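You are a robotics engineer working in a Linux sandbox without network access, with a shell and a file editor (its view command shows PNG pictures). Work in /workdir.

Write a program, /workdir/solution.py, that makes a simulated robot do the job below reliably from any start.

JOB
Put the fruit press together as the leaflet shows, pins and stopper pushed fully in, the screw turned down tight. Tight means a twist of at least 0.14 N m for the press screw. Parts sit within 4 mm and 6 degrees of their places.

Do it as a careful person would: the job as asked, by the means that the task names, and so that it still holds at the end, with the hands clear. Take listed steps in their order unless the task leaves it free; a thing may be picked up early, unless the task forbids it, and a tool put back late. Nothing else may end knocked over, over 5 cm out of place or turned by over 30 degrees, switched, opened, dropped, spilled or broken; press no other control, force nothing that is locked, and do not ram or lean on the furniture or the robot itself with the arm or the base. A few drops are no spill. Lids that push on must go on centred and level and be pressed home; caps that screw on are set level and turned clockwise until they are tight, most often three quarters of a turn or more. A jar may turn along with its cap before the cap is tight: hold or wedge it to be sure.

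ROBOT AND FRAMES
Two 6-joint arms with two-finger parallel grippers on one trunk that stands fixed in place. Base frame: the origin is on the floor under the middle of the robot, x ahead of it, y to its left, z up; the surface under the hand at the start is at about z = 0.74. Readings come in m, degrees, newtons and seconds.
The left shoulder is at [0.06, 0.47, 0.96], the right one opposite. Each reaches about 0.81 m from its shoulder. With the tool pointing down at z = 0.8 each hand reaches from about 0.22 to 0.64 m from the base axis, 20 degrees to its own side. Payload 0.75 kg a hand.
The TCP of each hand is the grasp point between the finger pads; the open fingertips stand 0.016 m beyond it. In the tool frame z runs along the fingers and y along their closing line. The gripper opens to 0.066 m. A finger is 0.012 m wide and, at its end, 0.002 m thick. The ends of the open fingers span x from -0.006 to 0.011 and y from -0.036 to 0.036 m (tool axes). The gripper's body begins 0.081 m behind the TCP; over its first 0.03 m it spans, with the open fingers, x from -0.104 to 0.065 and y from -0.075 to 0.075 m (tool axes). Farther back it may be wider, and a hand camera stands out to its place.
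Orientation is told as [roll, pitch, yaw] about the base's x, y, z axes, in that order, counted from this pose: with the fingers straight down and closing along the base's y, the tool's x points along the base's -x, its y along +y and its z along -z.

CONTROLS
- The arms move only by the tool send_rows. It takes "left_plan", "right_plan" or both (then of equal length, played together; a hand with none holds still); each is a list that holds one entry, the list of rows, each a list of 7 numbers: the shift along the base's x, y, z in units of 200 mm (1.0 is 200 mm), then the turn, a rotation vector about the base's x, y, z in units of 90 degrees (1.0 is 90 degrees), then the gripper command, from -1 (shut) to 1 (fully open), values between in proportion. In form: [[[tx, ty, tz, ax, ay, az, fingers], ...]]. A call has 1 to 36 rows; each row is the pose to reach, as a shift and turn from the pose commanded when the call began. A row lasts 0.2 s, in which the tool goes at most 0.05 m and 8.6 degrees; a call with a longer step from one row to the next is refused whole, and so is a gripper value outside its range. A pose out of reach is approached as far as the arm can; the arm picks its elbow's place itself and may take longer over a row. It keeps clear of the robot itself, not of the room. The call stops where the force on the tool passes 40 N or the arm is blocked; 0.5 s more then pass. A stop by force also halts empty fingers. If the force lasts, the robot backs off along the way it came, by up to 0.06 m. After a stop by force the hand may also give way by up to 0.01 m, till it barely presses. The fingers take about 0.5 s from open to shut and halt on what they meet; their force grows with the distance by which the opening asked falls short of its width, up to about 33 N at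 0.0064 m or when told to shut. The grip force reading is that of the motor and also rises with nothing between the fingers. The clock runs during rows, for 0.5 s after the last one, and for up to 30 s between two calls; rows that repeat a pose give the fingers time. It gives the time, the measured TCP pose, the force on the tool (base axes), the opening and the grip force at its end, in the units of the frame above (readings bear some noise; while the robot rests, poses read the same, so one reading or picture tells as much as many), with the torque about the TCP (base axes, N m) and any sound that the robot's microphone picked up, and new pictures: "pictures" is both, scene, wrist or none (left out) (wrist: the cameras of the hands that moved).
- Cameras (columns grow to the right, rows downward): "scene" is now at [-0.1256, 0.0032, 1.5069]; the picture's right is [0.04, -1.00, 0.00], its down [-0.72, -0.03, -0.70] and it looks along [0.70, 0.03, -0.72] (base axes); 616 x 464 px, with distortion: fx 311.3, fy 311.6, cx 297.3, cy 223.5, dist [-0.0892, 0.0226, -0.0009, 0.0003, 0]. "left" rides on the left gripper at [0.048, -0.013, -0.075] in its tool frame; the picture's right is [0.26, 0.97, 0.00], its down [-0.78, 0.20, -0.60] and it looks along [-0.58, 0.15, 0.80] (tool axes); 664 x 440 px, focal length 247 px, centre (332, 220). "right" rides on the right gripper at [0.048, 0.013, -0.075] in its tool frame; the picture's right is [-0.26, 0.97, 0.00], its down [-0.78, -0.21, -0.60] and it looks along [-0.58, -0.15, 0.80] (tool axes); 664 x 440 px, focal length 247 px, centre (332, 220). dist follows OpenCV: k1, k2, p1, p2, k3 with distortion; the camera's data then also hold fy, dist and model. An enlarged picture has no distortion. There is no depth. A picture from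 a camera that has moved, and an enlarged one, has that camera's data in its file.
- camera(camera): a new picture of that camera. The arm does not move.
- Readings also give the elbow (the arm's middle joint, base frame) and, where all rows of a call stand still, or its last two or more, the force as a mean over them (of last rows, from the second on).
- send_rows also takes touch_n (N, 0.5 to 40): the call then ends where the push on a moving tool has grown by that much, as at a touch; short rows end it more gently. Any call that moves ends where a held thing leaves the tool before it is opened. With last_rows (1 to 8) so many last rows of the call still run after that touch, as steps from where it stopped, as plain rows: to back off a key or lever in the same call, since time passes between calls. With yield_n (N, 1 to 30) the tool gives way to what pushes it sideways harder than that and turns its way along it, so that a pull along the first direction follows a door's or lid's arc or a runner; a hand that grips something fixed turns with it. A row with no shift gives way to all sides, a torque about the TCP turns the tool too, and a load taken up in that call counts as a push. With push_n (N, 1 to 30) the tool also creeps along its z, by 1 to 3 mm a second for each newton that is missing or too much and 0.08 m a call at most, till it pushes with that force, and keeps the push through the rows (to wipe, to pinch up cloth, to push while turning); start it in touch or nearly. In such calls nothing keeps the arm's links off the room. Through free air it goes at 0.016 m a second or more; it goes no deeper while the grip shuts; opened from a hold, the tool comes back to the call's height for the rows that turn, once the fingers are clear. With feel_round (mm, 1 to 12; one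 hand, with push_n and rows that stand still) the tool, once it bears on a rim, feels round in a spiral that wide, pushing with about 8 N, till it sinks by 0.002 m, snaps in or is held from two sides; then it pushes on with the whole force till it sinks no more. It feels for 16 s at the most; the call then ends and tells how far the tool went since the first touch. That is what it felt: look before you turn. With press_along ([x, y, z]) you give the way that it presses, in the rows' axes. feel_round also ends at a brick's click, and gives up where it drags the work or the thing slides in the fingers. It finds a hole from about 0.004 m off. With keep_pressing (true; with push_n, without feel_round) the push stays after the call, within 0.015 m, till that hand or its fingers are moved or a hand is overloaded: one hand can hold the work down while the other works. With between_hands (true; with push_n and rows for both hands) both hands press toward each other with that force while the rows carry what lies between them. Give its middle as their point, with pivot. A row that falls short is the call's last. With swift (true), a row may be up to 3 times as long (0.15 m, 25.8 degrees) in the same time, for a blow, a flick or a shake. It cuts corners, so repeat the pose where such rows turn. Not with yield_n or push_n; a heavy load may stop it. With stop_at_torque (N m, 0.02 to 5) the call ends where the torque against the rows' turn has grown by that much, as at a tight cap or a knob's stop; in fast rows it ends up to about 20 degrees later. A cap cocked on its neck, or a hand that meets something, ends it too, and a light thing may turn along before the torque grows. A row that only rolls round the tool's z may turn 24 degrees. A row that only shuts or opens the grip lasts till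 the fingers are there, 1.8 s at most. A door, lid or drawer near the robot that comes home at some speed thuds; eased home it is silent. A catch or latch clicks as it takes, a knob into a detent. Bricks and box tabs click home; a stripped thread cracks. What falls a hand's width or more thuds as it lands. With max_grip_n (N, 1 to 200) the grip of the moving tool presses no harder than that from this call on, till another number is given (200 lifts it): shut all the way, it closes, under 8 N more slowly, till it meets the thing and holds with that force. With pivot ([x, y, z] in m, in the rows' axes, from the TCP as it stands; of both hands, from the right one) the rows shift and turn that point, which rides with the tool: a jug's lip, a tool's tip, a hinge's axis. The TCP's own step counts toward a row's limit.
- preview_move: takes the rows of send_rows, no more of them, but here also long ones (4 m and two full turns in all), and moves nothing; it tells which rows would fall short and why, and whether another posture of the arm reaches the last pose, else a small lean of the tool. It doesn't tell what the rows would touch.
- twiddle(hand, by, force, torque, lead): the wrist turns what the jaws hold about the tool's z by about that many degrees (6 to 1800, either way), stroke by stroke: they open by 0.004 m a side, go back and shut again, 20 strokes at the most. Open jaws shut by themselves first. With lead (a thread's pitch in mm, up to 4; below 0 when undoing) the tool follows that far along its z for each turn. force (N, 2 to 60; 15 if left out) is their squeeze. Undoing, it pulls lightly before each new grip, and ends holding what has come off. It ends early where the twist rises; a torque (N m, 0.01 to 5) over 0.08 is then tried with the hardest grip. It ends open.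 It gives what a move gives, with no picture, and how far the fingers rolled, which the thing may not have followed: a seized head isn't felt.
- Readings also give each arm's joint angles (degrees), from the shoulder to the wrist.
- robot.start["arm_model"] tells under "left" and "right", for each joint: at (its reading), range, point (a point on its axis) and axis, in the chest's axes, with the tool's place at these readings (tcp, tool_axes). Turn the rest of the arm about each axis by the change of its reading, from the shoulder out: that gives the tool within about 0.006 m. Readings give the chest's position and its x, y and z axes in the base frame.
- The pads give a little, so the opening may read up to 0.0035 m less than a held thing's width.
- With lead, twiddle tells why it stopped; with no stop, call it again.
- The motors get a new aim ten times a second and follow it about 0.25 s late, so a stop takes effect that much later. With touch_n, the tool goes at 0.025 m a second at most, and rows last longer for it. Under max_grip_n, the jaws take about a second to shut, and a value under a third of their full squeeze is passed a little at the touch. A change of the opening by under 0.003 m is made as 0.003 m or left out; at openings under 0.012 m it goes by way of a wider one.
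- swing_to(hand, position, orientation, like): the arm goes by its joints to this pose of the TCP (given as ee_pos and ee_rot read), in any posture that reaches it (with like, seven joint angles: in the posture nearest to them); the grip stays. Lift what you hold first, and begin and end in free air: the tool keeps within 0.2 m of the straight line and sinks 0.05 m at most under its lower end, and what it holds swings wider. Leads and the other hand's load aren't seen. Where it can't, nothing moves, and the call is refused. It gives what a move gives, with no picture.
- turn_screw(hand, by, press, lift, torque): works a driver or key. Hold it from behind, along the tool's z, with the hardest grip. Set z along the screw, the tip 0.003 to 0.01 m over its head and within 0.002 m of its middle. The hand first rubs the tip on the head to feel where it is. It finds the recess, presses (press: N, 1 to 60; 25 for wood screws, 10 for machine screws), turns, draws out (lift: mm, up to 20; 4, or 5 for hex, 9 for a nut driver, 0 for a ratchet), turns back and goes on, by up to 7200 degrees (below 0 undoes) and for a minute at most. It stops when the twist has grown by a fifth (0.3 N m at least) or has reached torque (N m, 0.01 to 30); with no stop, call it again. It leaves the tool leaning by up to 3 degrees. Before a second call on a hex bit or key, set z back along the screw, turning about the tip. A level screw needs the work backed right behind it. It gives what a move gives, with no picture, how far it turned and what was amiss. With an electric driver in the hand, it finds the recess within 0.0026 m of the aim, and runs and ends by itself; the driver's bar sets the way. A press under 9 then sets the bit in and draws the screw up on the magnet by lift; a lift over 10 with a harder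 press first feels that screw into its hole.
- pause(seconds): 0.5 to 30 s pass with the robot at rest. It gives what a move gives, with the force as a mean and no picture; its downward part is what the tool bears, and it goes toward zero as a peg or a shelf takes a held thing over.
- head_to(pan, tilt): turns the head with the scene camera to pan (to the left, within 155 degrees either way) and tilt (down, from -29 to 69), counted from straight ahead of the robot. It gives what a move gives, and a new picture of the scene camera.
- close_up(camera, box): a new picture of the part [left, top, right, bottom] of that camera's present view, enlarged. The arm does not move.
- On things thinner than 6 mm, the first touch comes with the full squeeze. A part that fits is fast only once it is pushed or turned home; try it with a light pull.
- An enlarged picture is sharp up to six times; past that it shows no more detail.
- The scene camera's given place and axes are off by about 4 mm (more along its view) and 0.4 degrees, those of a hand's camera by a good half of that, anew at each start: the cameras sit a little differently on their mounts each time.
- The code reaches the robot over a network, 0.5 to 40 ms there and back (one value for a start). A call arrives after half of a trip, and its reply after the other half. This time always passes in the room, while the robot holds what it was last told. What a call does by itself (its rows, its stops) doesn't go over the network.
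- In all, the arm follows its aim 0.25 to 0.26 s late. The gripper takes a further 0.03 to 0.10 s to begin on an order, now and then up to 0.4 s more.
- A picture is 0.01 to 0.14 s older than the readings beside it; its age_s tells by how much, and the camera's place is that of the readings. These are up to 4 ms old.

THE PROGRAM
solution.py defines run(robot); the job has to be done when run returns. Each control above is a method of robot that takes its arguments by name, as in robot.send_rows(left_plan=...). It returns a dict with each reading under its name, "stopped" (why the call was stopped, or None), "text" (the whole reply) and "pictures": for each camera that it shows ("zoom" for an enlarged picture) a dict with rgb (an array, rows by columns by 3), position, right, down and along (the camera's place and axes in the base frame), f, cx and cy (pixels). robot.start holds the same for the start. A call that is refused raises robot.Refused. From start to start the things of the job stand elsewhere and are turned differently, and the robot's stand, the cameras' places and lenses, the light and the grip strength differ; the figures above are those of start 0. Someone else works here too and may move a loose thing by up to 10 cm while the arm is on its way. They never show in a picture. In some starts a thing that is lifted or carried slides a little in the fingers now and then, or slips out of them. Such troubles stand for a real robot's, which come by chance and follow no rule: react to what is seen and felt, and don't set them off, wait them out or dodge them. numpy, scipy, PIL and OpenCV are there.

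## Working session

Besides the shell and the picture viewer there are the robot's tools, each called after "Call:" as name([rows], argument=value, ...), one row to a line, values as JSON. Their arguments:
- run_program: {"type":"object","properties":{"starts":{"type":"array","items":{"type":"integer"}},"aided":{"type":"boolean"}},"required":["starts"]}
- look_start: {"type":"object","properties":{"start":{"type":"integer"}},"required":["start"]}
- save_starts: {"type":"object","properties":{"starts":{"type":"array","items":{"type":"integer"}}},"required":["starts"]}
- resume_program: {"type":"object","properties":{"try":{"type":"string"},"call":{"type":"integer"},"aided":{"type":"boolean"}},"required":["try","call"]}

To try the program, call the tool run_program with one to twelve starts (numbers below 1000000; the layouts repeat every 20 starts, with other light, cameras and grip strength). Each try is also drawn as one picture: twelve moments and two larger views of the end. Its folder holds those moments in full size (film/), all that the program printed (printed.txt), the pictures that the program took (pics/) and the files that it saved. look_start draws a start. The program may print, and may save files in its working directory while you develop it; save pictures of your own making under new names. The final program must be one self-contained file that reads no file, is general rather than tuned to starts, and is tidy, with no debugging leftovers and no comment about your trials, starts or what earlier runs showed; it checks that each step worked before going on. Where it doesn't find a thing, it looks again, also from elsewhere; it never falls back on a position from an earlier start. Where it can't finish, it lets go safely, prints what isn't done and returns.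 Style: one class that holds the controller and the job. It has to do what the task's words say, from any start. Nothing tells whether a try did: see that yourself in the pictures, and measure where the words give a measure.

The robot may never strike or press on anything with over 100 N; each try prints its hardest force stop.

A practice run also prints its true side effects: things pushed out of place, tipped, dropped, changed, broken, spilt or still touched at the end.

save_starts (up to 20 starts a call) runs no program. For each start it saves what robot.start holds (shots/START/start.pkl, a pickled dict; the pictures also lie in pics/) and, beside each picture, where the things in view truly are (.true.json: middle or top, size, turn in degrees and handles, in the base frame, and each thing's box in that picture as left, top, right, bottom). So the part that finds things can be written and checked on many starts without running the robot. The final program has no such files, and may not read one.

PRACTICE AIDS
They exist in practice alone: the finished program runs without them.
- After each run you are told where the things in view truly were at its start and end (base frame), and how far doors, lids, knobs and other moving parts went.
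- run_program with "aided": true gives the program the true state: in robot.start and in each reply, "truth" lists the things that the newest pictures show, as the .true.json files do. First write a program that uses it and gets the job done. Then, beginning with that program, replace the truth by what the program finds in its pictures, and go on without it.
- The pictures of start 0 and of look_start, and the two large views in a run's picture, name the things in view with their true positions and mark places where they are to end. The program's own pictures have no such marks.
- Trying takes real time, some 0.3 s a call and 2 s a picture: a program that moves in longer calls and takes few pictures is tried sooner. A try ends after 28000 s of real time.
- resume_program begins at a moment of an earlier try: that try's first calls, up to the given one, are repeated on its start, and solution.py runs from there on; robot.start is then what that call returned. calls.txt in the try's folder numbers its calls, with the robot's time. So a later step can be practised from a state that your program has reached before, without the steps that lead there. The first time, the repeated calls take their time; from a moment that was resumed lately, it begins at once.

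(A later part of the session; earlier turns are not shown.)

```bash
cd /workdir && cat src/g_job.py; cat harness.py; cat tmp/sol_full.py
```

```text
    # ------------------------------------------------------------ the job

    def say(self, *words):
        pass

    def slots(self):
        return [seat(self.pose['base'] @ at(yaw=yaw) @ at(STAVE_RADIUS, 0, SLOT_FLOOR), 12, 4, 0.75)
                for yaw in (22.5, 67.5, 157.5, 112.5, -67.5, -22.5, -112.5, -157.5)]

    def places(self):
        base = self.pose['base']
        ahead, shoulder, top = base[:3, 0], SLOT_FLOOR + STAVE_SHOULDER, SLOT_FLOOR + STAVE_TOP
        return {
            'wide hoop': seat(base @ at(z=PLATFORM), shoulder - PLATFORM, -10, 1, lead=top - shoulder, most=-10, snug='stave'),
            'narrow hoop': seat(base @ at(z=shoulder), top - shoulder, 6, 1, most=6, snug='stave'),
            'plunger': seat(base @ at(z=PLATFORM), top - PLATFORM, 91, 1.2),
            'cap': seat(base @ at(z=159), 12, 9, 1.2),
            'yoke': seat(base @ at(z=SOCKET_FLOOR, yaw=90), 50, 50, 0.75),
            'pin 0': seat(base @ PIN_HOLES[0] @ at(z=12), 24, 24, 0.75, ahead),
            'pin 1': seat(base @ PIN_HOLES[1] @ at(z=12), 24, 24, 0.75, ahead),
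            'screw': seat(pose_of(carry(self.pose['yoke'], 0.1884 * UP[None])[0], base[:3, :3]), 36, 35, 1.5, turns=[yaw + half for half in (0, 180) for yaw in (15, 30, 45, 60)]),
            'stopper': seat(base @ SPOUT @ at(z=12), 24, 24, 1, ahead),
        }

    def choose_stave(self, slot, later):
        """The stave for this slot that leaves the easiest ones for the later slots, whose costs are given."""
        waiting, options = [name for name in later if name not in self.done], []
        for name in waiting:
            rest = np.array([later[other] for other in waiting if other != name], ndmin=2)
            cost = -999 if self.has_entered(name, slot) else min(self.plan(name, slot, self.ways_to_take(name, ['left'])).cost, 99)
            options.append((cost + rest[linear_sum_assignment(rest)].sum(), name))
        return min(options)[1]

    def set_staves(self):
        """Fill the open slots. A stave that has fallen over is first stood in the rack again."""
        staves = [name for name in HOLDERS if kind_of(name) == 'stave' and name not in self.done]
        slots = [slot for slot in self.slots() if all(gap(slot.pose, place.pose)[0] > 8 for place in self.done.values())]
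        for name in staves:
            if self.pose[name][2, 2] < 0.9:
                self.move(name, min(self.berths(name), key=lambda berth: self.plan(name, berth).cost))
        ways = {name: self.ways_to_take(name, ['left'], staves) for name in staves}
        costs = {name: [min(self.plan(name, slot, ways[name], staves).cost, 99) for slot in slots] for name in staves}
        for index, slot in enumerate(slots):
            self.bring(self.choose_stave(slot, {name: row[index + 1:] for name, row in costs.items()}), slot)

    def straighten(self):
        """See that all staves stand upright; one that leans in its slot is pushed up."""
        staves = {name: slot for name, slot in self.done.items() if kind_of(name) == 'stave'}
        for _ in range(10):
            self.clear_view()
            views = self.watch('plunger', self.bounds(*staves))
            for name, slot in list(staves.items()) * 2:
                self.review(views, name, postures('stave', slot.pose))
            leans = {name: np.degrees(self.pose[name][:3, 2] @ slot.pose[:3, 0]) for name, slot in staves.items()}
            self.say('leans', np.array(list(leans.values())))
            name = max(leans, key=lambda name: abs(leans[name]))
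            if abs(leans[name]) < 3:
                return
            side, home = np.sign(leans[name]), staves[name].pose
            faces = [(1.7 - y * y / 125 if side > 0 else -6.8, y, STAVE_TOP + z)
                     for y, z in ((0, -8), (16, -3), (-16, -3), (14, 2), (-14, 2))]
            self.poke(name, home @ at(pitch=side), carry(self.pose[name], np.array(faces) * MM), -side * home[:3, 0])
        raise RuntimeError('the staves do not stand upright')

    def crank_tool(self, azimuth):
        """The pose of the left hand that has its fingertips in the way of the screw's bar at this azimuth."""
        hub = carry(self.pose['screw'], BAR_HEIGHT * MM * UP[None])[0]
        heading = bearing(hub - SHOULDER['left'])
        heading += 0.25 * wrapped(azimuth - heading - 180)
        return self.fingertip(hub + turn('z', azimuth) @ (CRANK, 0, -0.007), tool_axes(heading, 57))

    def sweep(self, start, end, force=0):
        """Lead the fingertips clockwise round the screw. Returns the azimuth that they get to."""
        azimuths = np.linspace(start, end, int((start - end) / 7) + 4)[1:].tolist() + [end] * 3 * (force > 3)
        self.trace('left', map(self.crank_tool, azimuths), force * turn('z', end - 90)[:, 0])
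        tip = carry(self.pose['left'], FINGERTIP[None] * MM)[0]
        return end + wrapped(bearing(tip - self.pose['screw'][:3, 3]) - end)

    def sight_screw(self):
        """Find how the yoke leans and how the screw stands in it."""
        views = [self.look('left'), self.look('scene', self.bounds('screw', 'yoke'))]
        self.put('yoke', self.done['yoke'].pose)
        result = self.locate_hand('left', views, {'yoke': spread((1.3, 0.8, 0.5), (0.3, 1.5, 0.3))})
        share = self.review(views, 'screw', postures('screw', self.pose['screw'])).overall
        p, y = (inverse(self.pose['base']) @ self.pose[n] for n in ('screw', 'yoke'))
        self.say('screw %.2f %.2f' % (result.overall, share), p[:3, 3] * 1e3, bearing(p[:3, 1]) % 180, 'yoke', y[:3, 3] * 1e3, np.degrees(y[0, 2]))
        if share < 0.4:
            raise RuntimeError('the screw is not seen in the yoke')

    def to_go(self):
        """By about how many degrees the screw has to be turned until it bears on the cap."""
        return (self.pose['screw'][2, 3] - TABLE - (CAP_TOP + 1) * MM) / LEAD * 360

    def stroke(self):
        """Push the bar round by half a turn, harder where it resists. Tells whether it stood the hardest push."""
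        facing = bearing(SHOULDER['left'] - self.pose['screw'][:3, 3])
        bar, end = facing + wrapped(bearing(self.pose['screw'][:3, 1]) - facing, 180), facing - 107
        self.travel('left', shifted(self.crank_tool(bar + 35), 0.035 * UP))
        self.sight_screw()
        bar += wrapped(bearing(self.pose['screw'][:3, 1]) - bar, 180)
        self.glide('left', self.crank_tool(bar + 35))
        finger, force = self.sweep(bar + 35, np.clip(bar + 100 - self.to_go(), end, bar + 20)), 2
        while finger > end + 5 and force <= TIGHTENING_FORCE:
            before, finger = finger, self.sweep(finger, finger - (10 if force < 3 else 2), force)
            self.say('step', force, finger, self.arms['left'].force)
            force = force + 2 if before - finger < 3 else max(force - 2, 2) if before - finger > 8 else force
        turned = finger - 12 - bar
        self.put('screw', self.pose['screw'] @ at(z=turned / 360 * LEAD / MM, yaw=turned))
        self.glide('left', self.crank_tool(finger + 10), push=STILL)
        self.glide('left', shifted(self.pose['left'], 0.035 * UP))
        return force > TIGHTENING_FORCE

    def tighten(self):
        """Turn the screw down by its bar with the shut fingertips until it is on the cap and gives way no more."""
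        self.park('right')
        self.parent['screw'], self.arms['left'].grip = 'yoke', 0
        self.shaken = {'pin 0', 'pin 1'}
        for _ in range(16):
            if self.stroke():
                self.sight_screw()
                if self.to_go() < 70:
                    self.tight = True
                    return
        raise RuntimeError('the screw does not get tight')

    def stand_yoke_up(self):
        """Cranking leaves the yoke leaning in its sockets; a push at a leg brings it upright."""
        home = self.done['yoke'].pose
        for _ in range(4):
            self.clear_view()
            views = self.watch('yoke', self.bounds('screw', 'yoke', 'base'))
            self.review(views, 'yoke', [home @ at(z=25) @ at(roll=lean) @ at(z=-25) for lean in (0, 1.8, -1.8)])
            off = carry(inverse(home) @ self.pose['yoke'], np.array([(0, 0, 0.212)]))[0, 1]
            self.say('yoke off', off * 1e3)
            if abs(off) < 0.002:
                return
            points = carry(self.pose['yoke'], np.array([(leg, np.sign(off) * 7, 190) for leg in (-98, 98)]) * MM)
            self.poke('yoke', home, points, -np.sign(off) * home[:3, 1])

    def is_free(self, name, pose, berth):
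        """Whether no other thing comes so near to a part at this pose, the table and its holder aside."""
        holder = HOLDERS.get(name, [None])[0] if pose[2, 2] > 0.9 else None
        around = self.solids([thing for thing in self.others(name) if thing != holder])
        return distances(carry(pose, self.shape[name].skin), *around).min() > berth

    def berths(self, name):
        """The free places in the holder that a stave, the yoke or the screw came in."""
        kind = kind_of(name)
        depth, least = {'stave': (11.6, 6), 'yoke': (41.8, 41), 'screw': (42, 41)}.get(kind, (0, 0))
        poses = [self.pose[holder] @ pose for other, (holder, pose) in HOLDERS.items() if kind_of(other) == kind]
        return [seat(pose, depth, least, 0.75, turns=(0, 180)) for pose in poses
                if depth and self.is_free(name, pose, 0.008)]

    def spots(self, name, stances):
        """Free places for putting a part down: its berths, then the table between the two arms."""
        yield from self.berths(name)
        for y, x, stance in product((0, 60, -60, 120, -120, 180, -180, 260, -260), (340, 280, 400), stances):
            pose = at(x, y, TABLE / MM) @ stance
            if self.is_free(name, pose, 0.03):
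                yield seat(pose, 0, 0, 2)

    def restage(self, name, place):
        """Move a part to a spot from where one grasp serves to bring it to its place."""
        self.strayed.add(name)
        known, ways, options = self.pose[name], self.ways_to_take(name), []
        stances = [stance for stance in STEADY[kind_of(name)] if abs(stance[1, 2]) < 0.01 and stance[2, 2] > -0.9]
        for spot in self.spots(name, stances):
            first = self.plan(name, spot, ways)
            if first.cost < np.inf:
                self.put(name, spot.pose)
                options.append(Record(cost=first.cost + min(self.plan(name, place).cost, 99), first=first, spot=spot))
                self.put(name, known)
                self.say('spot', spot.pose[:3, 3], spot.pose[:3, 2], first.cost, options[-1].cost)
                if cheapest(options).cost < 10 + 2 * len(options) or len(options) > 20:
                    break
        if not options:
            raise RuntimeError(f'no grasp serves for the {name}')
        best = cheapest(options)
        self.take(name, best.first)
        self.leave(best.first.hand, best.spot)
        if not self.sight(best.first.hand, name):
            self.lost.add(name)
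            raise RuntimeError(f'the {name} has not stayed where it was put')

    def move(self, name, place):
        """Take a part to a place and leave it there. Returns the hand that did it."""
        plan = self.plan(name, place)
        if plan.cost > 30:
            self.restage(name, place)
            plan = self.plan(name, place)
        if plan.cost < np.inf:
            self.say('>>', name, plan.hand, plan.cost, plan.grasp.pose[:3, 3] * 1e3, plan.grasp.pose[:3, 2], plan.grasp.bother)
        self.take(name, plan)
        self.leave(plan.hand, place)
        self.tried[plan.key] -= 1
        return plan.hand

    def has_entered(self, name, place):
        """Whether a part stands in the way that leads into its place."""
        short, aside, lean = self.shortfall(name, place)
        return aside < 5 and lean < 12 and -3 < short < (place.depth + place.lead) / MM - 2

    def shortfall(self, name, place):
        """How far a part is short of its place and how far beside it, in millimetres, and by how much it leans."""
        miss = (place.pose - self.pose[name])[:3, 3] / MM
        lean = np.degrees(np.linalg.norm(np.cross(place.pose[:3, 2], self.pose[name][:3, 2])))
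        return miss @ place.axis, np.linalg.norm(np.cross(miss, place.axis)), lean

    def push_in(self, name, place, force):
        """Push a part that is short of its place: a pin is gripped for that, others are pressed down from above."""
        if place.axis @ UP > -0.5:
            plan = self.plan(name, place)
            self.say('regrip', name, plan.cost)
            self.grip(name, plan)
            self.push_home(plan.hand, place)
            self.let_go(plan.hand)
            self.tried[plan.key] -= 0.9
            return plan.hand
        skin = self.bounds(name)
        top = skin[skin[:, 2] > skin[:, 2].max() - 0.002]
        points = top[::len(top) // 6 + 1] if 'hoop' in name else [top.mean(axis=0)]
        return self.poke(name, self.homed(name, place), points, -UP, force, place.snug)

    def sight_seat(self, name, place, hand=None):
        """Fit a part on its way into its place, with a hand that is near it or else with a clear view.

        Returns the share of its edges that were met.
        """
        if hand:
            views = [self.look(hand), *self.watch(name)]
            self.locate_hand(hand, views, {name: self.looseness(name)})
        else:
            self.clear_view()
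            self.put(name, self.homed(name, place))
            views = self.watch(name)
        guesses = postures(kind_of(name), self.pose[name])
        guesses += [shifted(guesses[0], -out * place.axis) for out in np.arange(0, place.depth + place.lead + 0.004, 0.005)]
        share = self.review(views, name, guesses).overall
        self.say('<< seat', name, hand, 'share %.2f short %.1f aside %.1f lean %.1f' % (share, *self.shortfall(name, place)))
        return share

    def press_in(self, name, place, hand):
        """See that a part sits in its place, and push it there if need be. A hand before a pin would hide it."""
        for force in (2, 4, 7, 10, None):
            seen = place.axis @ UP < -0.5 and self.sight_seat(name, place, hand) > 0.55
            if not (seen or self.sight_seat(name, place) > 0.4) or self.shortfall(name, place)[1] > 8:
                self.lost.add(name)
                raise RuntimeError(f'the {name} is not seen in its place')
            if self.shortfall(name, place)[0] < 2.8:
                return
            if force:
                hand = self.push_in(name, place, force)
        raise RuntimeError(f'the {name} does not go fully in')

    def bring(self, name, place):
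        """Bring a part into its place. One that has got there half way is taken anew if it can be, else pushed on."""
        if self.has_entered(name, place) and (self.shortfall(name, place)[0] < 2 or self.plan(name, place).cost > 30):
            place.pose, hand = self.homed(name, place), 'left'
        else:
            hand = self.move(name, place)
        self.press_in(name, place, hand)
        self.done[name] = place
        self.mark(name)

    def build(self):
        """Do the job. After a mishap, take stock and go on from what is there."""
        for attempt in range(ATTEMPTS):
            try:
                self.prepare(attempt)
                self.assemble()
                if not self.undone():
                    print('The press is put together.')
                    return
            except (RuntimeError, ValueError, self.robot.Refused) as mishap:
                print(f'Mishap: {mishap}.')
                self.mark('mishap')
        for step in (self.free_hands, self.free_hands, self.clear_view):
            with suppress(RuntimeError, ValueError, self.robot.Refused):
                step()
        print('Not done:', ', '.join(self.undone()) or 'the last check')

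    def assemble(self):
        """Go through the leaflet's steps that are not done yet."""
        self.set_staves()
        for name in STEPS:
            if name not in self.done:
                self.take_stock()
                if name in ('wide hoop', 'narrow hoop', 'plunger'):
                    self.straighten()
                self.bring(name, self.places()[name])
        if not self.tight:
            self.tighten()
            self.mark('tight')
        self.stand_yoke_up()
        for name in sorted(self.shaken):
            self.press_in(name, self.done[name], self.push_in(name, self.done[name], 0))
            self.shaken.discard(name)
        if 'stopper' not in self.done:
            self.bring('stopper', self.places()['stopper'])
        self.take_stock()

    def put_away(self, hand):
        """Put down what the hand holds at the first spot that it can get it to, at worst just as it hangs."""
        arm = self.arms[hand]
        name = arm.holds
        if self.lift(hand, arm.way_back):
            with suppress(RuntimeError):
                self.lost.add(name)
                self.sight_load(hand, 2)
                self.lost.discard(name)
        if not self.grips(hand) or self.room(self.bounds(name), self.obstacles(hand)) < -0.003:
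            self.let_go(hand)
        else:
            stances = [stance for stance in STEADY[kind_of(name)] if abs(stance[1, 2]) < 0.01]
            hanging = [rested(kind_of(name), at(yaw=yaw) @ self.pose[name]) for yaw in (0, 45, -45)]
            for spot in chain(self.spots(name, stances), self.spots(name, hanging)):
                if spot.depth and (name in self.lost or self.tried[name] > 1):
                    continue
                if self.way_to_unload(hand, spot).cost < 30:
                    self.tried[name] += 1
                    self.leave(hand, spot)
                    break
            else:
                raise RuntimeError(f'there is no spot for the {name}')
        self.lost.add(name)

    def free_hands(self):
        for hand, arm in self.arms.items():
            if arm.holds:
                self.put_away(hand)

    def prepare(self, attempt):
        """Get to know the table and the hands, unless that is done; then make sure of where everything is."""
        if not self.ready:
            for hand in SIDE:
                self.wake(hand)
            self.survey(attempt)
            for hand in SIDE:
                self.calibrate(hand)
                self.park(hand)
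            self.ready = True
        self.free_hands()
        self.take_stock()
        self.mark('ready')

    def undone(self):
        return [name for name in PARTS if name not in self.done] + ['tightening the screw'] * (not self.tight)

"""practice harness: logs calls, draws fits, saves state"""
import sys,os,pickle,time,traceback
sys.path.insert(0,'/workdir')
import press
from press import *
from dv import overlay
from PIL import Image
np.set_printoptions(precision=2,suppress=True,linewidth=200)
S6=np.array([1e3]*3+[57.3]*3)
LIMIT=700
class TimeUp(Exception): pass
class Rob:
    def __init__(s,r,n=0): s.r=r; s.n=n; s.start=r.start; s.Refused=r.Refused; s.last=r.start; s.truth={}; s.t0=time.process_time(); s.log=[]; s.moves=[]
    def __getattr__(s,k):
        f=getattr(s.r,k)
        def g(**kw):
            if time.process_time()-s.t0>LIMIT: raise TimeUp()
            r=f(**kw); s.n+=1
            if 'left_ee_pos' in r:
                s.last=r
                if r['stopped']: print('#',s.n,'STOP',r['stopped'])
                for l in r['text'].split('\n'):
                    if any(w in l for w in('sound','heard','click','thud','crack','short','slip')): print('#',s.n,l[:150])
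            if 'truth' in r: s.truth=r['truth']
            s.log.append((s.n,k,r.get('text')))
            return r
        return g
class Dev(PressBuilder):
    draw=True
    def fit(s,views,free,names=None,hunt=True):
        top=sys._getframe(1).f_code.co_name not in('search','review','match','watch') and not(sys._getframe(1).f_code.co_name=='sight' and len(free)==1)
        if top and s.draw: pre=pickle.dumps((s.pose,s.parent,free,names,hunt,[(v.camera,v.f,v.centre,v.n) for v in views]))
        r=PressBuilder.fit(s,views,free,names,hunt)
        if top and s.draw:
            os.makedirs('fits',exist_ok=True); s.k=getattr(s,'k',0)+1
            open(f'fits/{views[-1].n:04d}_{s.k}.pkl','wb').write(pre)
            for v in views: Image.fromarray(overlay(s,v,names)).save(f'fits/{v.n:04d}.jpg',quality=88)
        return r
    def review(s,views,name,guesses,*a):
        r=PressBuilder.review(s,views,name,guesses,*a)
        if s.draw:
            os.makedirs('fits',exist_ok=True)
            for v in views: Image.fromarray(overlay(s,v)).save(f'fits/{v.n:04d}.jpg',quality=88)
        return r
    def say(s,*w): print(s.robot.n,*[(x*S6).round(1) if isinstance(x,np.ndarray) and x.shape==(6,) else (round(x,3) if isinstance(x,float) else x) for x in w])
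    def follow(s,hand,path,*a,**k):
        arm=s.arms[hand]; q0=arm.joints; tr=arm.trim.copy(); r=PressBuilder.follow(s,hand,path,*a,**k)
        s.robot.moves.append(dict(n=s.robot.n,hand=hand,q0=q0,path=np.array(path),q=arm.joints,trim=tr,holds=arm.holds,free=(a[0] if a else k.get('push')) is None,force=arm.force)); return r
    def sight(s,hand,name,*a,**k):
        h0=s.pose[hand]; p0=s.pose[name]; s.views=[]
        ok=PressBuilder.sight(s,hand,name,*a,**k); r=s.last_sight
        if s.draw:
            for v in s.views: Image.fromarray(overlay(s,v)).save(f'fits/{v.n:04d}.jpg',quality=88)
        s.say('  sight',name,'all %.2f part %.2f/%d'%(r.overall,r.share[name],r.amount[name]),'hand',twist_between(h0,s.pose[hand]),'part',twist_between(p0,s.pose[name]),'w %.1f'%(s.arms[hand].width*1e3)); return ok
    def view_of(s,c,p):
        v=PressBuilder.view_of(s,c,p); v.n=s.robot.n; s.views=getattr(s,'views',[])[-3:]+[v]; return v
    def truth(s,name):
        """truth of the thing nearest to the model's, against the model (both relative to the base)"""
        T=s.robot.truth
        if isinstance(T,dict): T=T.get('things',[])
        if not T: return
        off=s.pose['base'][:3,3]-(.585,.05,.74); sk=SHAPES[kind_of(name)].skin
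        mid=carry(s.pose[name],((sk.min(0)+sk.max(0))/2)[None])[0]-off
        t=min(T,key=lambda t:np.linalg.norm(np.array(t['centre'])-mid))
        print('   TRUTH',name,t['name'],(np.array(t['centre'])*1e3).round(1),t['yaw'],t['tilt'],'model',(mid*1e3).round(1))
    def mark(s,tag):
        d={k:v for k,v in s.__dict__.items() if k not in('robot','views')}
        pickle.dump((d,s.robot.n,s.robot.start),open(f'state_{s.robot.n}.pkl','wb')); print('== MARK',tag,s.robot.n,'t',s.robot.last['time_s'],'cpu %d'%(time.process_time()-s.robot.t0))
def fresh(robot): return Dev(Rob(robot))
def resume(robot,run,n):
    import glob
    d,n,start=pickle.load(open(glob.glob(f'/workdir/runs/{run:03d}_*/state_{n}.pkl')[0] if isinstance(run,int) else f'/workdir/runs/{run}/state_{n}.pkl','rb'))
    b=Dev.__new__(Dev); b.__dict__.update(d); b.robot=Rob(robot,n); b.robot.start=start
    for name in b.things(): b.shape[name]=SHAPES[kind_of(name)]
    for k,v in dict(tried=Counter(),lost=set(),strayed=set(),shaken=set(),ready=True,tight=False).items(): b.__dict__.setdefault(k,v)
    b.parent["leaflet"]="rack"
    b.add('trunk',SHAPES['trunk'],np.eye(4))
    if int(str(run)[:3])<42:
        for n in ('pin 0','pin 1','stopper'):
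            b.pose[n]=b.pose[n]@at(z=35)
            if not isinstance(b.done,list) and n in b.done: b.done[n].pose=b.done[n].pose@at(z=35)
    if isinstance(b.done,list): b.done={n:(b.places()[n] if n in b.places() else b.slots()[k]) for k,n in enumerate(b.done)}
    for n,p in b.places().items():
        if n not in b.done and b.shortfall(n,p)[1]<6 and abs(b.shortfall(n,p)[0])<6: b.done[n]=p
    for h,a in b.arms.items():
        for f in (1,-1): b.shape[f'{h} finger {f}']=finger_shape(f)
        if h+' grip' not in b.pose: b.add(h+' grip',None,b.pose[h],h)
        a.__dict__.setdefault('adrift',False); a.__dict__.setdefault('post',None); a.__dict__.setdefault("way_back",UP); a.__dict__.setdefault('held_width',a.width)
        if a.trim.ndim>1: a.trim=a.trim[0]*.3
    return b
def finish(b): pickle.dump(b.robot.log,open('log.pkl','wb')); pickle.dump(b.robot.moves,open('moves.pkl','wb'))
import sys; sys.path.insert(0,'/workdir')
from harness import *
def run(robot):
    out=sys.stdout; sys.stdout=open('out.txt','w',buffering=1)
    b=fresh(robot)
    try: b.build()
    except Exception: traceback.print_exc(limit=-3,file=sys.stdout); b.mark('fail')
    finish(b); sys.stdout=out
```

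```bash
cd /workdir && ls -d runs/046* && for d in runs/046_start*; do echo == $d; grep -E "leans|poke|MARK (wide|narrow|plunger)" $d/out.txt | head -24 | cut -c1-150; done
```

```text
runs/046_start54
runs/046_start55
runs/046_start56
runs/046_start57
runs/046_start58
runs/046_start59
runs/046_start60
runs/046_start61
== runs/046_start54
532 leans [ 0.22 -0.12  0.19  0.08 -0.04  0.28  0.01  0.19]
== MARK wide hoop 564 t 917.8 cpu 284
581 leans [ 0.46 -9.97 -1.35  0.33 -8.84  0.29  0.    0.16]
581 poke stave 5 3.24 left [ 0.82  0.06 -0.57] 21.0
588 poked [ 0.7  0.5  3.6 -0.2 -0.6 -0. ]
594 leans [ 0.27 -0.11  0.44  0.21 -8.85  0.08  0.11  0.22]
594 poke stave 7 2.551 left [ 0.54 -0.46 -0.71] 19.5
600 poked [ 0.9 -0.7 -0.7  0.1 -0.3  0.1]
606 leans [ 0.23 -0.19  0.48  0.29  0.09 -0.23  0.08  0.13]
== MARK narrow hoop 634 t 1069.5 cpu 347
645 leans [ 0.35 -9.92  0.39 -0.09  0.06 -0.02  0.15  0.08]
645 poke stave 5 3.777 left [ 0.55 -0.16 -0.82] 23.5
650 poked [ 0.1 -1.   2.2 -0.2 -0.1 -0.1]
656 leans [ 0.22  0.93  0.52  0.28  0.16 -0.1   0.14 -0.07]
== MARK plunger 692 t 1191.7 cpu 392
== runs/046_start55
346 leans [ 7.81 -0.05  0.33  0.08 10.75  0.5   0.35  0.32]
346 poke stave 7 2.0 right [ 0.46  0.78 -0.42] 22.5
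351 poked [ 0.4 -0.5 -1.3 -0.1  0.2  0.2]
357 leans [ 7.96 -0.02  0.26  0.32  0.11  0.34 -0.13  0.42]
357 poke stave 3 4.339 left [ 0.28 -0.86 -0.42] 18.5
363 poked [ 0.7  1.   1.3 -0.  -0.  -0.1]
370 leans [-0.14 -0.11  0.35  0.02  0.08  0.16  0.13  0.04]
401 poke wide hoop 1.044 left [ 0.25 -0.34 -0.91] 7.0
406 poked [0.1 1.1 0.2 0.1 0.  0. ]
== MARK wide hoop 411 t 704.2 cpu 201
431 leans [ 0.25 -9.91  0.11 -4.78 -0.17  0.13 -9.92  0.04]
431 poke stave 0 2.638 left [ 0.12 -0.81 -0.57] 21.5
438 poked [ 0.2  1.   0.6  0.1 -0.   0. ]
445 leans [ 0.28 -9.88  0.12 -4.69 -0.24  0.17  0.51  0.06]
445 poke stave 5 3.799 left [ 0.82  0.07 -0.57] 21.0
450 poked [-0.1  0.4  1.7 -0.1 -0.3  0. ]
457 leans [ 0.19 -0.76  0.91 -3.55 -0.27  0.14  0.11  0.08]
457 poke stave 2 5.178 left [ 0.23 -0.36 -0.91] 10.5
464 poked [ 0.4 -0.5  1.2 -0.2 -0.3 -0. ]
471 leans [ 0.22 -0.67  0.06 -0.21 -0.23  0.21  0.21 -0.03]
== MARK narrow hoop 499 t 887.2 cpu 273
507 leans [-0.12 -0.56  0.2   0.32  0.1  -0.02 -0.08  0.07]
== MARK plunger 543 t 951.7 cpu 290
858 poke yoke 3.279 left [-0.01 -0.97 -0.26] 12.0
== runs/046_start56
319 leans [ 0.14  0.05  0.26  0.26 -0.1   0.23 -0.15  0.32]
== MARK wide hoop 353 t 560.7 cpu 176
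364 leans [-0.    0.14  0.43 -9.84 -0.11  0.41 -0.19  0.19]
364 poke stave 5 5.479 left [ 0.47 -0.33 -0.82] 22.0
369 poked [ 1.  -0.7  4.5 -0.4 -0.4 -0.1]
376 leans [ 0.08 -0.16  0.44 -9.79 -0.06  0.21  0.36  0.17]
376 poke stave 5 5.499 left [ 0.32 -0.47 -0.82] 22.5
381 poked [-0.5  0.6  4.1 -0.2 -0.4  0. ]
388 leans [ 0.1  -0.15  0.43 -9.76 -0.13  0.36 -0.09  0.17]
388 poke stave 5 5.504 left [ 0.55 -0.16 -0.82] 22.5
393 poked [ 0.4 -0.8  4.4 -0.2 -0.5 -0.2]
400 leans [ 0.08 -0.14  0.46 -9.84  0.27  0.24 -0.01  0.15]
400 poke stave 5 5.525 left [ 0.71  0.05 -0.71] 22.0
405 poked [ 0.4  0.1  2.2 -0.  -0.3 -0.2]
412 leans [ 0.17 -0.21  0.51 -2.63 -0.08  0.06  0.35  0.17]
== MARK narrow hoop 442 t 804.1 cpu 289
450 leans [-0.07 -0.04 -2.03 -1.94 -0.07  0.21 -0.08  0.45]
== runs/046_start57
308 leans [ 0.1   0.04  0.39  0.47  0.15  0.04 -0.26  0.24]
== MARK wide hoop 341 t 529.0 cpu 166
349 leans [ 0.27  0.05  0.4   0.37  0.17  0.18 -0.03  0.25]
== MARK narrow hoop 375 t 583.6 cpu 186
386 leans [-0.03 -0.2   0.49  0.19  0.1   0.18 -0.1  -9.46]
386 poke stave 2 3.732 left [ 0.12 -0.81 -0.57] 20.0
391 poked [ 0.2  0.6  2.7 -0.2 -0.3  0. ]
398 leans [ 0.03 -0.04  0.32  0.36  0.28  0.04  0.15 -1.02]
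== MARK plunger 429 t 695.7 cpu 236
885 poke yoke 3.189 left [-0.01 -0.97 -0.26] 11.5
892 poked [ 1.6 -1.4 -0.9  0.1 -0.3 -0.1]
== runs/046_start58
299 leans [0.11 0.08 0.23 0.05 0.13 0.09 0.35 0.4 ]
== MARK wide hoop 333 t 534.4 cpu 168
350 leans [  0.29   0.16 -11.55  -8.09  -0.07  -1.54   0.11   0.2 ]
350 poke stave 1 5.31 left [ 0.27 -0.51 -0.82] 25.0
355 poked [-0.6 -0.9  0.7 -0.2 -0.1  0. ]
362 leans [ 0.35  0.01  0.53  0.2  -0.02 -1.71  0.36  0.19]
== MARK narrow hoop 390 t 647.9 cpu 221
404 leans [-0.01 -0.02  0.33  0.49 -0.06 -7.36  0.15 -9.94]
404 poke stave 4 3.736 left [ 0.11 -0.81 -0.57] 21.0
410 poked [-0.3 -1.5  0.4 -0.2 -0.4  0.1]
416 leans [ 0.11  0.02  0.35  0.62  0.01 -7.33  0.48 -1.38]
416 poke stave 6 2.459 left [ 0.67 -0.22 -0.71] 16.0
421 poked [-0.6  0.2  1.3 -0.1 -0.1  0. ]
427 leans [ 0.59  0.   -0.82 -0.07  0.26 -1.26  0.45 -2.06]
463 leans [ 0.56  0.02 -0.89 -0.04  0.28 -0.71  0.48 -1.91]
== MARK plunger 506 t 895.7 cpu 323
816 poke yoke 3.015 left [-0.02 -0.97 -0.26] 12.0
821 poked [-1.6 -0.4 -0.8 -0.4  0.2 -0.3]
== runs/046_start59
321 leans [ 0.33  0.08  0.21  0.5  -0.1   0.21  0.3   0.24]
== MARK wide hoop 353 t 561.8 cpu 171
364 leans [ 0.23  0.1  -0.88  0.2  -0.21  0.27  0.02 -9.18]
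364 poke stave 4 3.738 left [ 0.1  -0.81 -0.57] 20.0
369 poked [-0.9 -0.2  1.7 -0.2 -0.2 -0.2]
376 leans [ 0.   -0.06 -0.72  0.11 -0.21  0.17  0.25 -1.4 ]
== MARK narrow hoop 405 t 673.3 cpu 219
413 leans [-0.05  0.17 -0.7   0.34 -0.06  0.16  0.15 -1.39]
== MARK plunger 455 t 767.1 cpu 244
766 poke yoke 1.5 left [ 0.94 -0.22 -0.26] 9.0
772 poked [-0.4  2.2  1.3 -0.1  0.   0.3]
== runs/046_start60
306 leans [10.6   0.03  0.19  0.48  9.67  0.41 -0.07  0.29]
306 poke stave 3 5.123 left [ 0.28 -0.86 -0.42] 23.5
312 poked [-0.5 -1.1  1.1  0.1 -0.1 -0.1]
319 leans [ 0.11  0.26  0.25  0.37  9.66  0.47 -0.08  0.09]
319 poke stave 7 2.0 right [ 0.42  0.7  -0.57] 20.0
324 poked [ 0.   1.1 -1.2 -0.1 -0.1  0.1]
330 leans [-0.23  0.17  0.15  0.09 -0.06  0.27  0.17  0.13]
363 poke wide hoop 1.0 left [ 0.39 -0.16 -0.91] 6.5
368 poked [-1.4  0.5 -1.7  0.2  0.2  0.1]
== MARK wide hoop 373 t 648.4 cpu 193
387 leans [-0.71  0.28 -3.89 -7.68 -0.03 -9.66  0.23 -0.08]
387 poke stave 6 2.622 left [ 0.44 -0.69 -0.57] 21.5
392 poked [ 0.5 -0.5  1.8 -0.  -0.  -0.2]
399 leans [-0.15  0.19 -3.87 -7.7   0.    0.29  0.23 -0.1 ]
399 poke stave 2 5.479 left [ 0.32 -0.47 -0.82] 18.0
406 poked [ 0.4 -0.  -0.5  0.  -0.2 -0.1]
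413 leans [-0.12  0.22 -3.89  0.16 -0.05  0.36  0.16 -0.12]
413 poke stave 1 5.097 left [ 0.4  -0.14 -0.91] 13.0
418 poked [ 0.6  0.4  1.  -0.1 -0.2 -0. ]
425 leans [-0.09  0.22 -0.11  0.4  -0.04  0.29  0.2  -0.11]
== MARK narrow hoop 455 t 829.6 cpu 265
463 leans [ 0.13 -0.04 -0.08  0.41 -0.16  0.41  0.23  0.03]
== MARK plunger 500 t 902.4 cpu 284
826 poke yoke 3.171 left [-0.01 -0.97 -0.26] 11.5
== runs/046_start61
329 leans [10.51  0.04  0.2   0.4   9.24  0.74  0.04  0.27]
329 poke stave 3 4.879 left [ 0.27 -0.86 -0.42] 23.0
334 poked [ 0.3 -0.1 -0.3 -0.1  0.   0. ]
341 leans [0.03 0.23 0.28 0.09 9.2  0.69 0.17 0.12]
341 poke stave 7 2.0 right [ 0.43  0.7  -0.57] 19.5
346 poked [-0.4 -0.7 -3.1 -0.1  0.2 -0.3]
352 leans [-0.07  0.05 -0.05  0.08 -0.05  0.51  0.19  0.07]
== MARK wide hoop 382 t 626.5 cpu 190
396 leans [  0.06   0.06 -10.15   0.29  -0.09   0.45  -9.45  -0.03]
396 poke stave 1 5.454 left [ 0.28 -0.5  -0.82] 22.0
401 poked [ 0.6 -0.3  3.  -0.4 -0.4  0.1]
408 leans [  0.1   -0.1  -10.07   0.28  -0.08   0.47  -9.4    0.03]
408 poke stave 1 5.461 left [ 0.54 -0.18 -0.82] 24.0
413 poked [ 0.8 -0.8  0.7 -0.  -0.1  0. ]
420 leans [ 0.07 -0.08  0.19  0.27 -0.08  0.47 -9.39  0.04]
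420 poke stave 0 2.873 left [ 0.34 -0.62 -0.71] 20.0
426 poked [ 0.  -0.8  1.   0.1  0.  -0.2]
433 leans [ 0.07 -0.08  0.2   0.32 -0.14  0.48 -0.89  0.05]
== MARK narrow hoop 462 t 819.8 cpu 275
473 leans [-0.05  0.1   0.07 -9.66 -0.15  0.42 -1.51  0.26]
473 poke stave 5 5.477 left [ 0.32 -0.48 -0.82] 22.5
478 poked [ 1.3 -0.1  1.7 -0.2 -0.2  0.1]
484 leans [ 0.05 -0.13  0.32 -1.   -0.14  0.14 -1.57  0.05]
== MARK plunger 542 t 978.1 cpu 312
```

```bash
cd /workdir && sed -n '/^450 leans/,$p' runs/046_start56/out.txt | grep -v watch | head -60 | cut -c1-170
```

```text
450 leans [-0.07 -0.04 -2.03 -1.94 -0.07  0.21 -0.08  0.45]
450 >> plunger left 0.0 [  0.   0. 124.] [ 0.87  0.   -0.5 ] 0.0
453   sight plunger all 0.74 part 0.82/279 hand [ 0.8 -0.4 -0.8 -0.1  0.  -0.1] part [ 0.1 -0.3 -0.1 -0.1 -0.3  0. ] w 56.0
456 slid 0 [ 0.6 -1.6 15.7 -0.5 -0.3 -0.2]
457 slid 0 [ 1.2 -0.7 30.3 -0.3 -0.4  0.1]
459   sight plunger all 0.73 part 0.83/241 hand [ 0.2  0.1 -0.1 -0.2  0.1 -0.1] part [ 0.2 -0.3  0.  -0.1 -0.1  0. ] w 29.0
459 leave 0.0
463   sight plunger all 0.78 part 0.76/448 hand [-0.4  0.6  0.7 -0.   0.2  0.1] part [-0.3 -0.6  0.8 -0.4  0.1  0. ] w 29.0
467   sight plunger all 0.77 part 0.75/455 hand [-0.3  0.2  0.3 -0.1 -0.   0.1] part [-0.1 -0.1  0.2 -0.1 -0.   0.1] w 29.0
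470 settled False [-0.5  0.7  3.8  0.2  0.3  0.1]
471 pressed [ 1.6 -0.3 -0.  -0.1 -0.5  0.3]
472 pressed [ 0.8 -0.  -2.5  0.  -0.4 -0. ]
473 rubbed [ 0.7  1.4 -4.8  0.4 -0.2  0. ]
474 slid 1 [ 3.6 -1.7 -5.7 -0.5 -0.9  0.3]
475 slid 2 [ 2.6 -0.5 -6.  -0.  -0.7  0.1]
476 slid 3 [ 1.1 -0.9 -6.7  0.  -0.5 -0.3]
477 slid 4 [ 0.5 -1.9 -8.4  0.1 -0.4 -0.3]
478 slid 0 [  1.   -2.6 -11.1   0.1  -0.6  -0.4]
479 slid 1 [  3.1  -4.7 -11.8  -0.7  -1.1  -0. ]
480 slid 2 [  1.3  -2.2 -12.4  -0.1  -0.8  -0.2]
481 slid 3 [  1.9  -1.3 -13.   -0.   -0.5  -0.2]
482 slid 0 [  2.1  -2.2 -16.7   0.1  -0.6  -0.2]
483 slid 1 [  4.2  -3.9 -20.   -0.7  -1.5  -0.1]
484 slid 2 [  2.5  -1.6 -20.2  -0.1  -0.9  -0.1]
485 slid 3 [  1.5  -0.2 -20.4   0.2  -0.7  -0.2]
486 slid 0 [  1.5  -2.1 -23.8   0.   -0.5  -0.4]
487 slid 1 [  5.1  -5.4 -27.8  -0.8  -1.7  -0.2]
488 slid 2 [  2.2  -2.  -23.7  -0.4  -1.1  -0.3]
489 slid 0 [  1.4  -2.  -26.7   0.1  -0.4  -0.4]
490 slid 1 [  4.3  -5.  -31.4  -0.9  -1.5  -0.2]
491 slid 2 [  2.1  -2.5 -31.4  -0.1  -0.7  -0.2]
492 slid 0 [  0.5  -1.6 -34.9   0.1  -0.3  -0.3]
493 slid 1 [  3.6  -6.3 -40.7  -0.9  -1.4  -0.2]
494 slid 2 [  0.3  -2.4 -38.3  -0.2  -0.7  -0.4]
495 slid 0 [ -1.4  -2.8 -40.7   0.2  -0.3  -0.3]
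496 slid 1 [  0.6  -5.8 -48.2  -0.8  -0.6   0. ]
497 slid 2 [ -1.5  -4.7 -49.2  -0.2  -0.3  -0.4]
498 slid 0 [ -2.5  -3.6 -53.4  -0.    0.1  -0.2]
499 slid 1 [  0.3  -8.2 -62.7  -1.   -0.6  -0.2]
500 slid 2 [ -1.6  -5.2 -61.1  -0.5  -0.2  -0.3]
501 slid 0 [ -2.7  -2.9 -63.7  -0.1   0.1  -0.2]
502 slid 1 [ -0.2  -6.6 -72.9  -0.8  -0.4  -0. ]
503 slid 2 [ -2.1  -4.6 -73.   -0.3   0.3  -0. ]
504 slid 3 [ -1.8  -2.4 -74.6  -0.3   0.4   0.1]
505 slid 4 [ -0.4  -2.1 -75.6  -0.1  -0.   -0. ]
506 slid 0 [ -0.4  -1.2 -81.2  -0.1   0.1  -0. ]
507 slid 1 [  3.1  -4.7 -86.3  -1.3  -0.5   0.3]
508 slid 2 [  0.9  -1.8 -84.6  -0.3  -0.5  -0.2]
509 slid 0 [  0.3  -0.7 -89.9  -0.1   0.2   0.2]
510 slid 1 [  2.6  -3.1 -94.1  -0.7  -0.3   0.3]
511 slid 0 [ -0.   -0.1 -97.5   0.1   0.1   0.1]
512 slid 1 [  0.5  -0.3 -99.1  -0.2   0.    0.1]
513 slid 2 [  0.4  -0.  -99.4  -0.2   0.2   0.2]
514 slid 3 [  1.2  -0.4 -98.8  -0.3  -0.4  -0.3]
515 slid 4 [  0.8   0.3 -99.4  -0.1  -0.3  -0.1]
516 slid 5 [   1.9   -0.7 -100.2   -0.2   -0.2   -0. ]
519   sight plunger all 0.36 part 0.67/125 hand [-0.  -0.5  0.4 -0.1  0.2  0. ] part [-3.6  4.1  0.6  3.   2.1 -0. ] w 29.0
519 in 103.0 [ -1.7   3.4 -99.6   2.7   1.9  -0. ]
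520 slid 0 [ -0.5   1.7 -94.5   0.5  -0.    0.1]
521 slid 1 [ -0.7   2.5 -90.2   0.6   0.1   0. ]
```

```bash
cd /workdir && for s in 58 61 57; do echo == $s; sed -n '/>> plunger/,/MARK plunger/p' runs/046_start$s/out.txt | grep -v watch | head -40 | cut -c1-170; done
```

```text
== 58
427 >> plunger left 0.0 [  0.   0. 124.] [ 0.77  0.   -0.64] 0.0
430   sight plunger all 0.58 part 0.07/252 hand [ 0.8  0.5 -0.6 -0.1  0.2 -0.2] part [-0.2 -0.9 -0.2 -0.  -0.1  0. ] w 56.0
Mishap: the plunger is not where it was.
== MARK mishap 430 t 765.4 cpu 276
434 glance trunk 0.00/0 plunger 0.04/444 narrow hoop 0.46/173 leaflet 0.00/0
438 stock narrow hoop 0.857 473.0
441 stock plunger 0.035 575.0
448 match plunger 0.759 [ 0.35 -0.07  0.74] [0. 0. 1.]
454 recognise plunger 0.55 331.374 0.50/192 0.58/177 0.57/230 [ 0.35 -0.07  0.74] [-0.  0.  1.]
== MARK ready 454 t 800.5 cpu 296
459 glance trunk 0.00/0 pin 1 0.59/67 leaflet 0.00/0
463 leans [ 0.56  0.02 -0.89 -0.04  0.28 -0.71  0.48 -1.91]
463 >> plunger left 0.0 [  0.   0. 124.] [ 0.77  0.   -0.64] 0.0
468   sight plunger all 0.77 part 0.71/324 hand [-0.2  0.2 -1.1  0.   0.  -0. ] part [ 0.5  0.7 -0.6  0.1  0.1  0. ] w 56.0
473 slid 0 [ 1.1 -0.3 12.2 -0.4 -0.3  0.3]
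474 slid 0 [ 0.8 -1.4 28.7 -0.4 -0.2  0.2]
476   sight plunger all 0.80 part 0.79/87 hand [ 0.  -0.5 -0.7  0.  -0.   0.1] part [ 0.7 -0.9 -0.8 -0.3 -0.2 -0. ] w 29.0
476 leave 0.0
480   sight plunger all 0.78 part 0.76/473 hand [-0.5 -0.3  0.1 -0.   0.1 -0.1] part [-1.4  0.3  0.7  0.1  0.4 -0.1] w 29.0
484   sight plunger all 0.78 part 0.75/478 hand [-0.3  0.6  0.1 -0.1  0.  -0. ] part [-0.1  0.3 -0.2 -0.  -0.   0. ] w 29.0
486 settled True [ 0.1 -0.1  2.   0.   0.   0. ]
487 pressed [ 1.4 -0.7 -5.1 -0.1 -0.1  0.2]
488 slid 0 [ -0.5   0.4 -15.4   0.2   0.2  -0.1]
489 slid 0 [ -0.5   1.1 -33.9   0.3   0.4   0.4]
490 slid 0 [ -0.3  -0.  -55.1   0.    0.1   0.2]
491 slid 0 [  0.    0.  -76.4   0.2   0.   -0.1]
492 slid 0 [ -0.2  -0.4 -97.5   0.2   0.1  -0.1]
493 slid 0 [   1.8   -2.5 -101.    -0.5   -0.3   -0.1]
494 slid 1 [   0.5   -1.4 -100.8   -0.2   -0.3   -0.3]
495 slid 2 [   0.8   -0.7 -100.9   -0.3   -0.3   -0.1]
496 slid 3 [   1.3   -1.2 -101.    -0.3   -0.1   -0.1]
497 slid 4 [   0.5   -1.1 -100.7   -0.3   -0.3   -0.3]
498 slid 5 [   0.8   -1.5 -101.    -0.3   -0.    -0.1]
501   sight plunger all 0.74 part 0.61/145 hand [-0.2  0.6 -0.2 -0.   0.  -0. ] part [-0.2  1.  -0.6  0.1 -0.   0. ] w 29.0
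501 in 103.0 [   0.6   -0.5 -101.6   -0.2   -0.1   -0.1]
506 << seat plunger left share 0.72 short 0.3 aside 1.0 lean 0.2
== MARK plunger 506 t 895.7 cpu 323
== 61
484 >> plunger right 0.321 [  0.   0. 124.] [ 0.94  0.   -0.34] 0.0
488   sight plunger all 0.80 part 0.87/151 hand [ 1.7 -2.5  0.6  0.1  0.   0.1] part [-0.2 -0.2  0.6 -0.2 -0.6  0. ] w 56.3
492 slid 0 [ 0.5  0.9 11.8  0.3 -0.2 -0.1]
493 slid 0 [ 1.3  0.9 28.6  0.3 -0.4 -0. ]
495   sight plunger all 0.84 part 0.89/76 hand [ 0.5 -0.3 -0.1  0.   0.   0.1] part [-0.1 -0.1  0.   0.1  0.   0.1] w 28.0
495 leave 0.326
499   sight plunger all 0.77 part 0.76/172 hand [ 1.8 -0.2 -0.5 -0.1 -0.  -0. ] part [ 1.6 -0.5 -0.5 -0.2  0.3  0. ] w 28.0
503   sight plunger all 0.84 part 0.81/171 hand [ 1.  -0.1 -0.7  0.  -0.1 -0. ] part [ 1.2  0.1 -0.7  0.1 -0.1  0. ] w 28.0
504 settled True [ 0.5  0.5  2.7 -0.3 -0.3  0.4]
505 pressed [ 0.9 -0.  -2.  -0.  -0.4  0. ]
506 pressed [-0.1  0.1 -2.5 -0.2 -0.   0.5]
507 rubbed [-0.6  1.8 -2.3  0.3 -0.2  0.1]
508 rubbed [-1.7 -0.7 -3.1 -0.   0.   0.2]
509 slid 1 [ 0.9  2.5 -3.6  0.9 -0.5  0. ]
510 slid 2 [ 0.1  1.4 -3.6  0.7 -0.1 -0.2]
511 slid 3 [-0.7  1.  -3.6  0.3 -0.1  0.1]
512 slid 4 [ 2.3  1.7 -4.7  0.4 -0.2 -0.2]
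513 slid 5 [ 2.9  0.7 -6.2  0.3 -0.4 -0.1]
516   sight plunger all 0.54 part 0.59/166 hand [ 1.9  0.1 -0.4 -0.   0.2 -0. ] part [-24.4 -14.4   4.1  -7.2  13.    0.2] w 28.0
516 in 103.0 [-21.5 -13.7  -2.1  -6.9  12.6   0.1]
517 slid 0 [-3.3  1.4  7.7 -0.  -0.2  0.3]
521   sight plunger all 0.57 part 0.80/157 hand [ 1.1 -0.1 -0.5 -0.  -0.1 -0. ] part [ 1.3 -0.1 -0.5 -0.  -0.1 -0. ] w 28.0
522 settled True [-0.   0.1  3.8  0.   0.2  0. ]
523 pressed [-1.4  0.3 -6.4 -0.3  0.2  0.1]
524 slid 0 [ -1.4  -0.7 -17.5  -0.3   0.1  -0.1]
525 slid 0 [ -1.4  -1.3 -37.8  -0.2   0.2  -0. ]
526 slid 0 [ -0.4   0.6 -57.1   0.2  -0.2   0.1]
527 slid 0 [  0.5  -2.  -81.   -0.3  -0.   -0.2]
528 slid 0 [  0.7   1.  -98.9   0.1  -0.4   0.3]
529 slid 1 [  0.9   1.6 -98.8   0.4  -0.5   0.3]
530 slid 2 [  0.8   1.1 -99.    0.2  -0.3  -0. ]
531 slid 3 [ -0.3   0.8 -99.1   0.2  -0.2   0.3]
532 slid 4 [  1.3   2.1 -99.2   0.2  -0.2   0.2]
533 slid 5 [  0.2   1.7 -99.    0.4  -0.3   0.1]
536   sight plunger all 0.64 part 0.76/43 hand [ 0.4  0.4 -0.4  0.1 -0.  -0.2] part [ 1.2  0.8 -0.8  0.3 -0.6 -0.2] w 27.6
536 in 103.0 [  1.3   2.4 -99.8   0.7  -0.8  -0.1]
542 << seat plunger right share 0.61 short -0.0 aside 1.3 lean 0.2
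== MARK plunger 542 t 978.1 cpu 312
== 57
398 >> plunger left 0.0 [  0.   0. 124.] [ 0.87  0.   -0.5 ] 0.0
401   sight plunger all 0.75 part 0.76/279 hand [ 0.6  0.4 -1.1 -0.4 -0.1 -0. ] part [-0.2 -0.3  0.3 -0.1 -0.5 -0. ] w 56.5
404 slid 0 [ 1.7 -2.4 16.9 -0.5 -0.4  0. ]
405 slid 0 [ 1.9 -3.6 33.2 -0.7 -0.7 -0.3]
407   sight plunger all 0.79 part 0.79/220 hand [ 0.9 -0.2  0.8 -0.   0.2 -0. ] part [ 0.6 -0.4 -0.7 -0.3  0.2 -0.1] w 28.8
407 leave 0.0
411   sight plunger all 0.75 part 0.71/447 hand [-0.9  1.2  1.5  0.1  0.3  0.1] part [-1.3 -0.4  1.8 -0.3  0.5 -0.1] w 28.8
415   sight plunger all 0.77 part 0.74/452 hand [-0.4  0.3  0.2 -0.  -0.1  0. ] part [-0.3  0.2  0.2 -0.  -0.   0. ] w 28.8
415 settled True [-0.   0.8  1.8  0.2  0.2  0.1]
416 pressed [ 0.7  1.  -5.7  0.1  0.  -0.2]
417 slid 0 [  0.8   1.  -17.1   0.3   0.2  -0.1]
418 slid 0 [  0.2  -1.3 -36.7  -0.1   0.2  -0.1]
419 slid 0 [  0.5   0.7 -59.6   0.2   0.1   0. ]
420 slid 0 [  0.6   1.6 -82.7   0.3   0.1   0.1]
421 slid 0 [   1.2   -0.7 -101.7   -0.1   -0.3    0.1]
424   sight plunger all 0.75 part 0.73/108 hand [-0.3 -0.4  0.  -0.1 -0.  -0.1] part [-1.1  1.  -0.3  0.1  0.1 -0.1] w 28.8
424 in 103.0 [   0.1    0.3 -102.     0.    -0.3    0. ]
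429 << seat plunger left share 0.74 short 0.4 aside 0.9 lean 0.2
== MARK plunger 429 t 695.7 cpu 236
```

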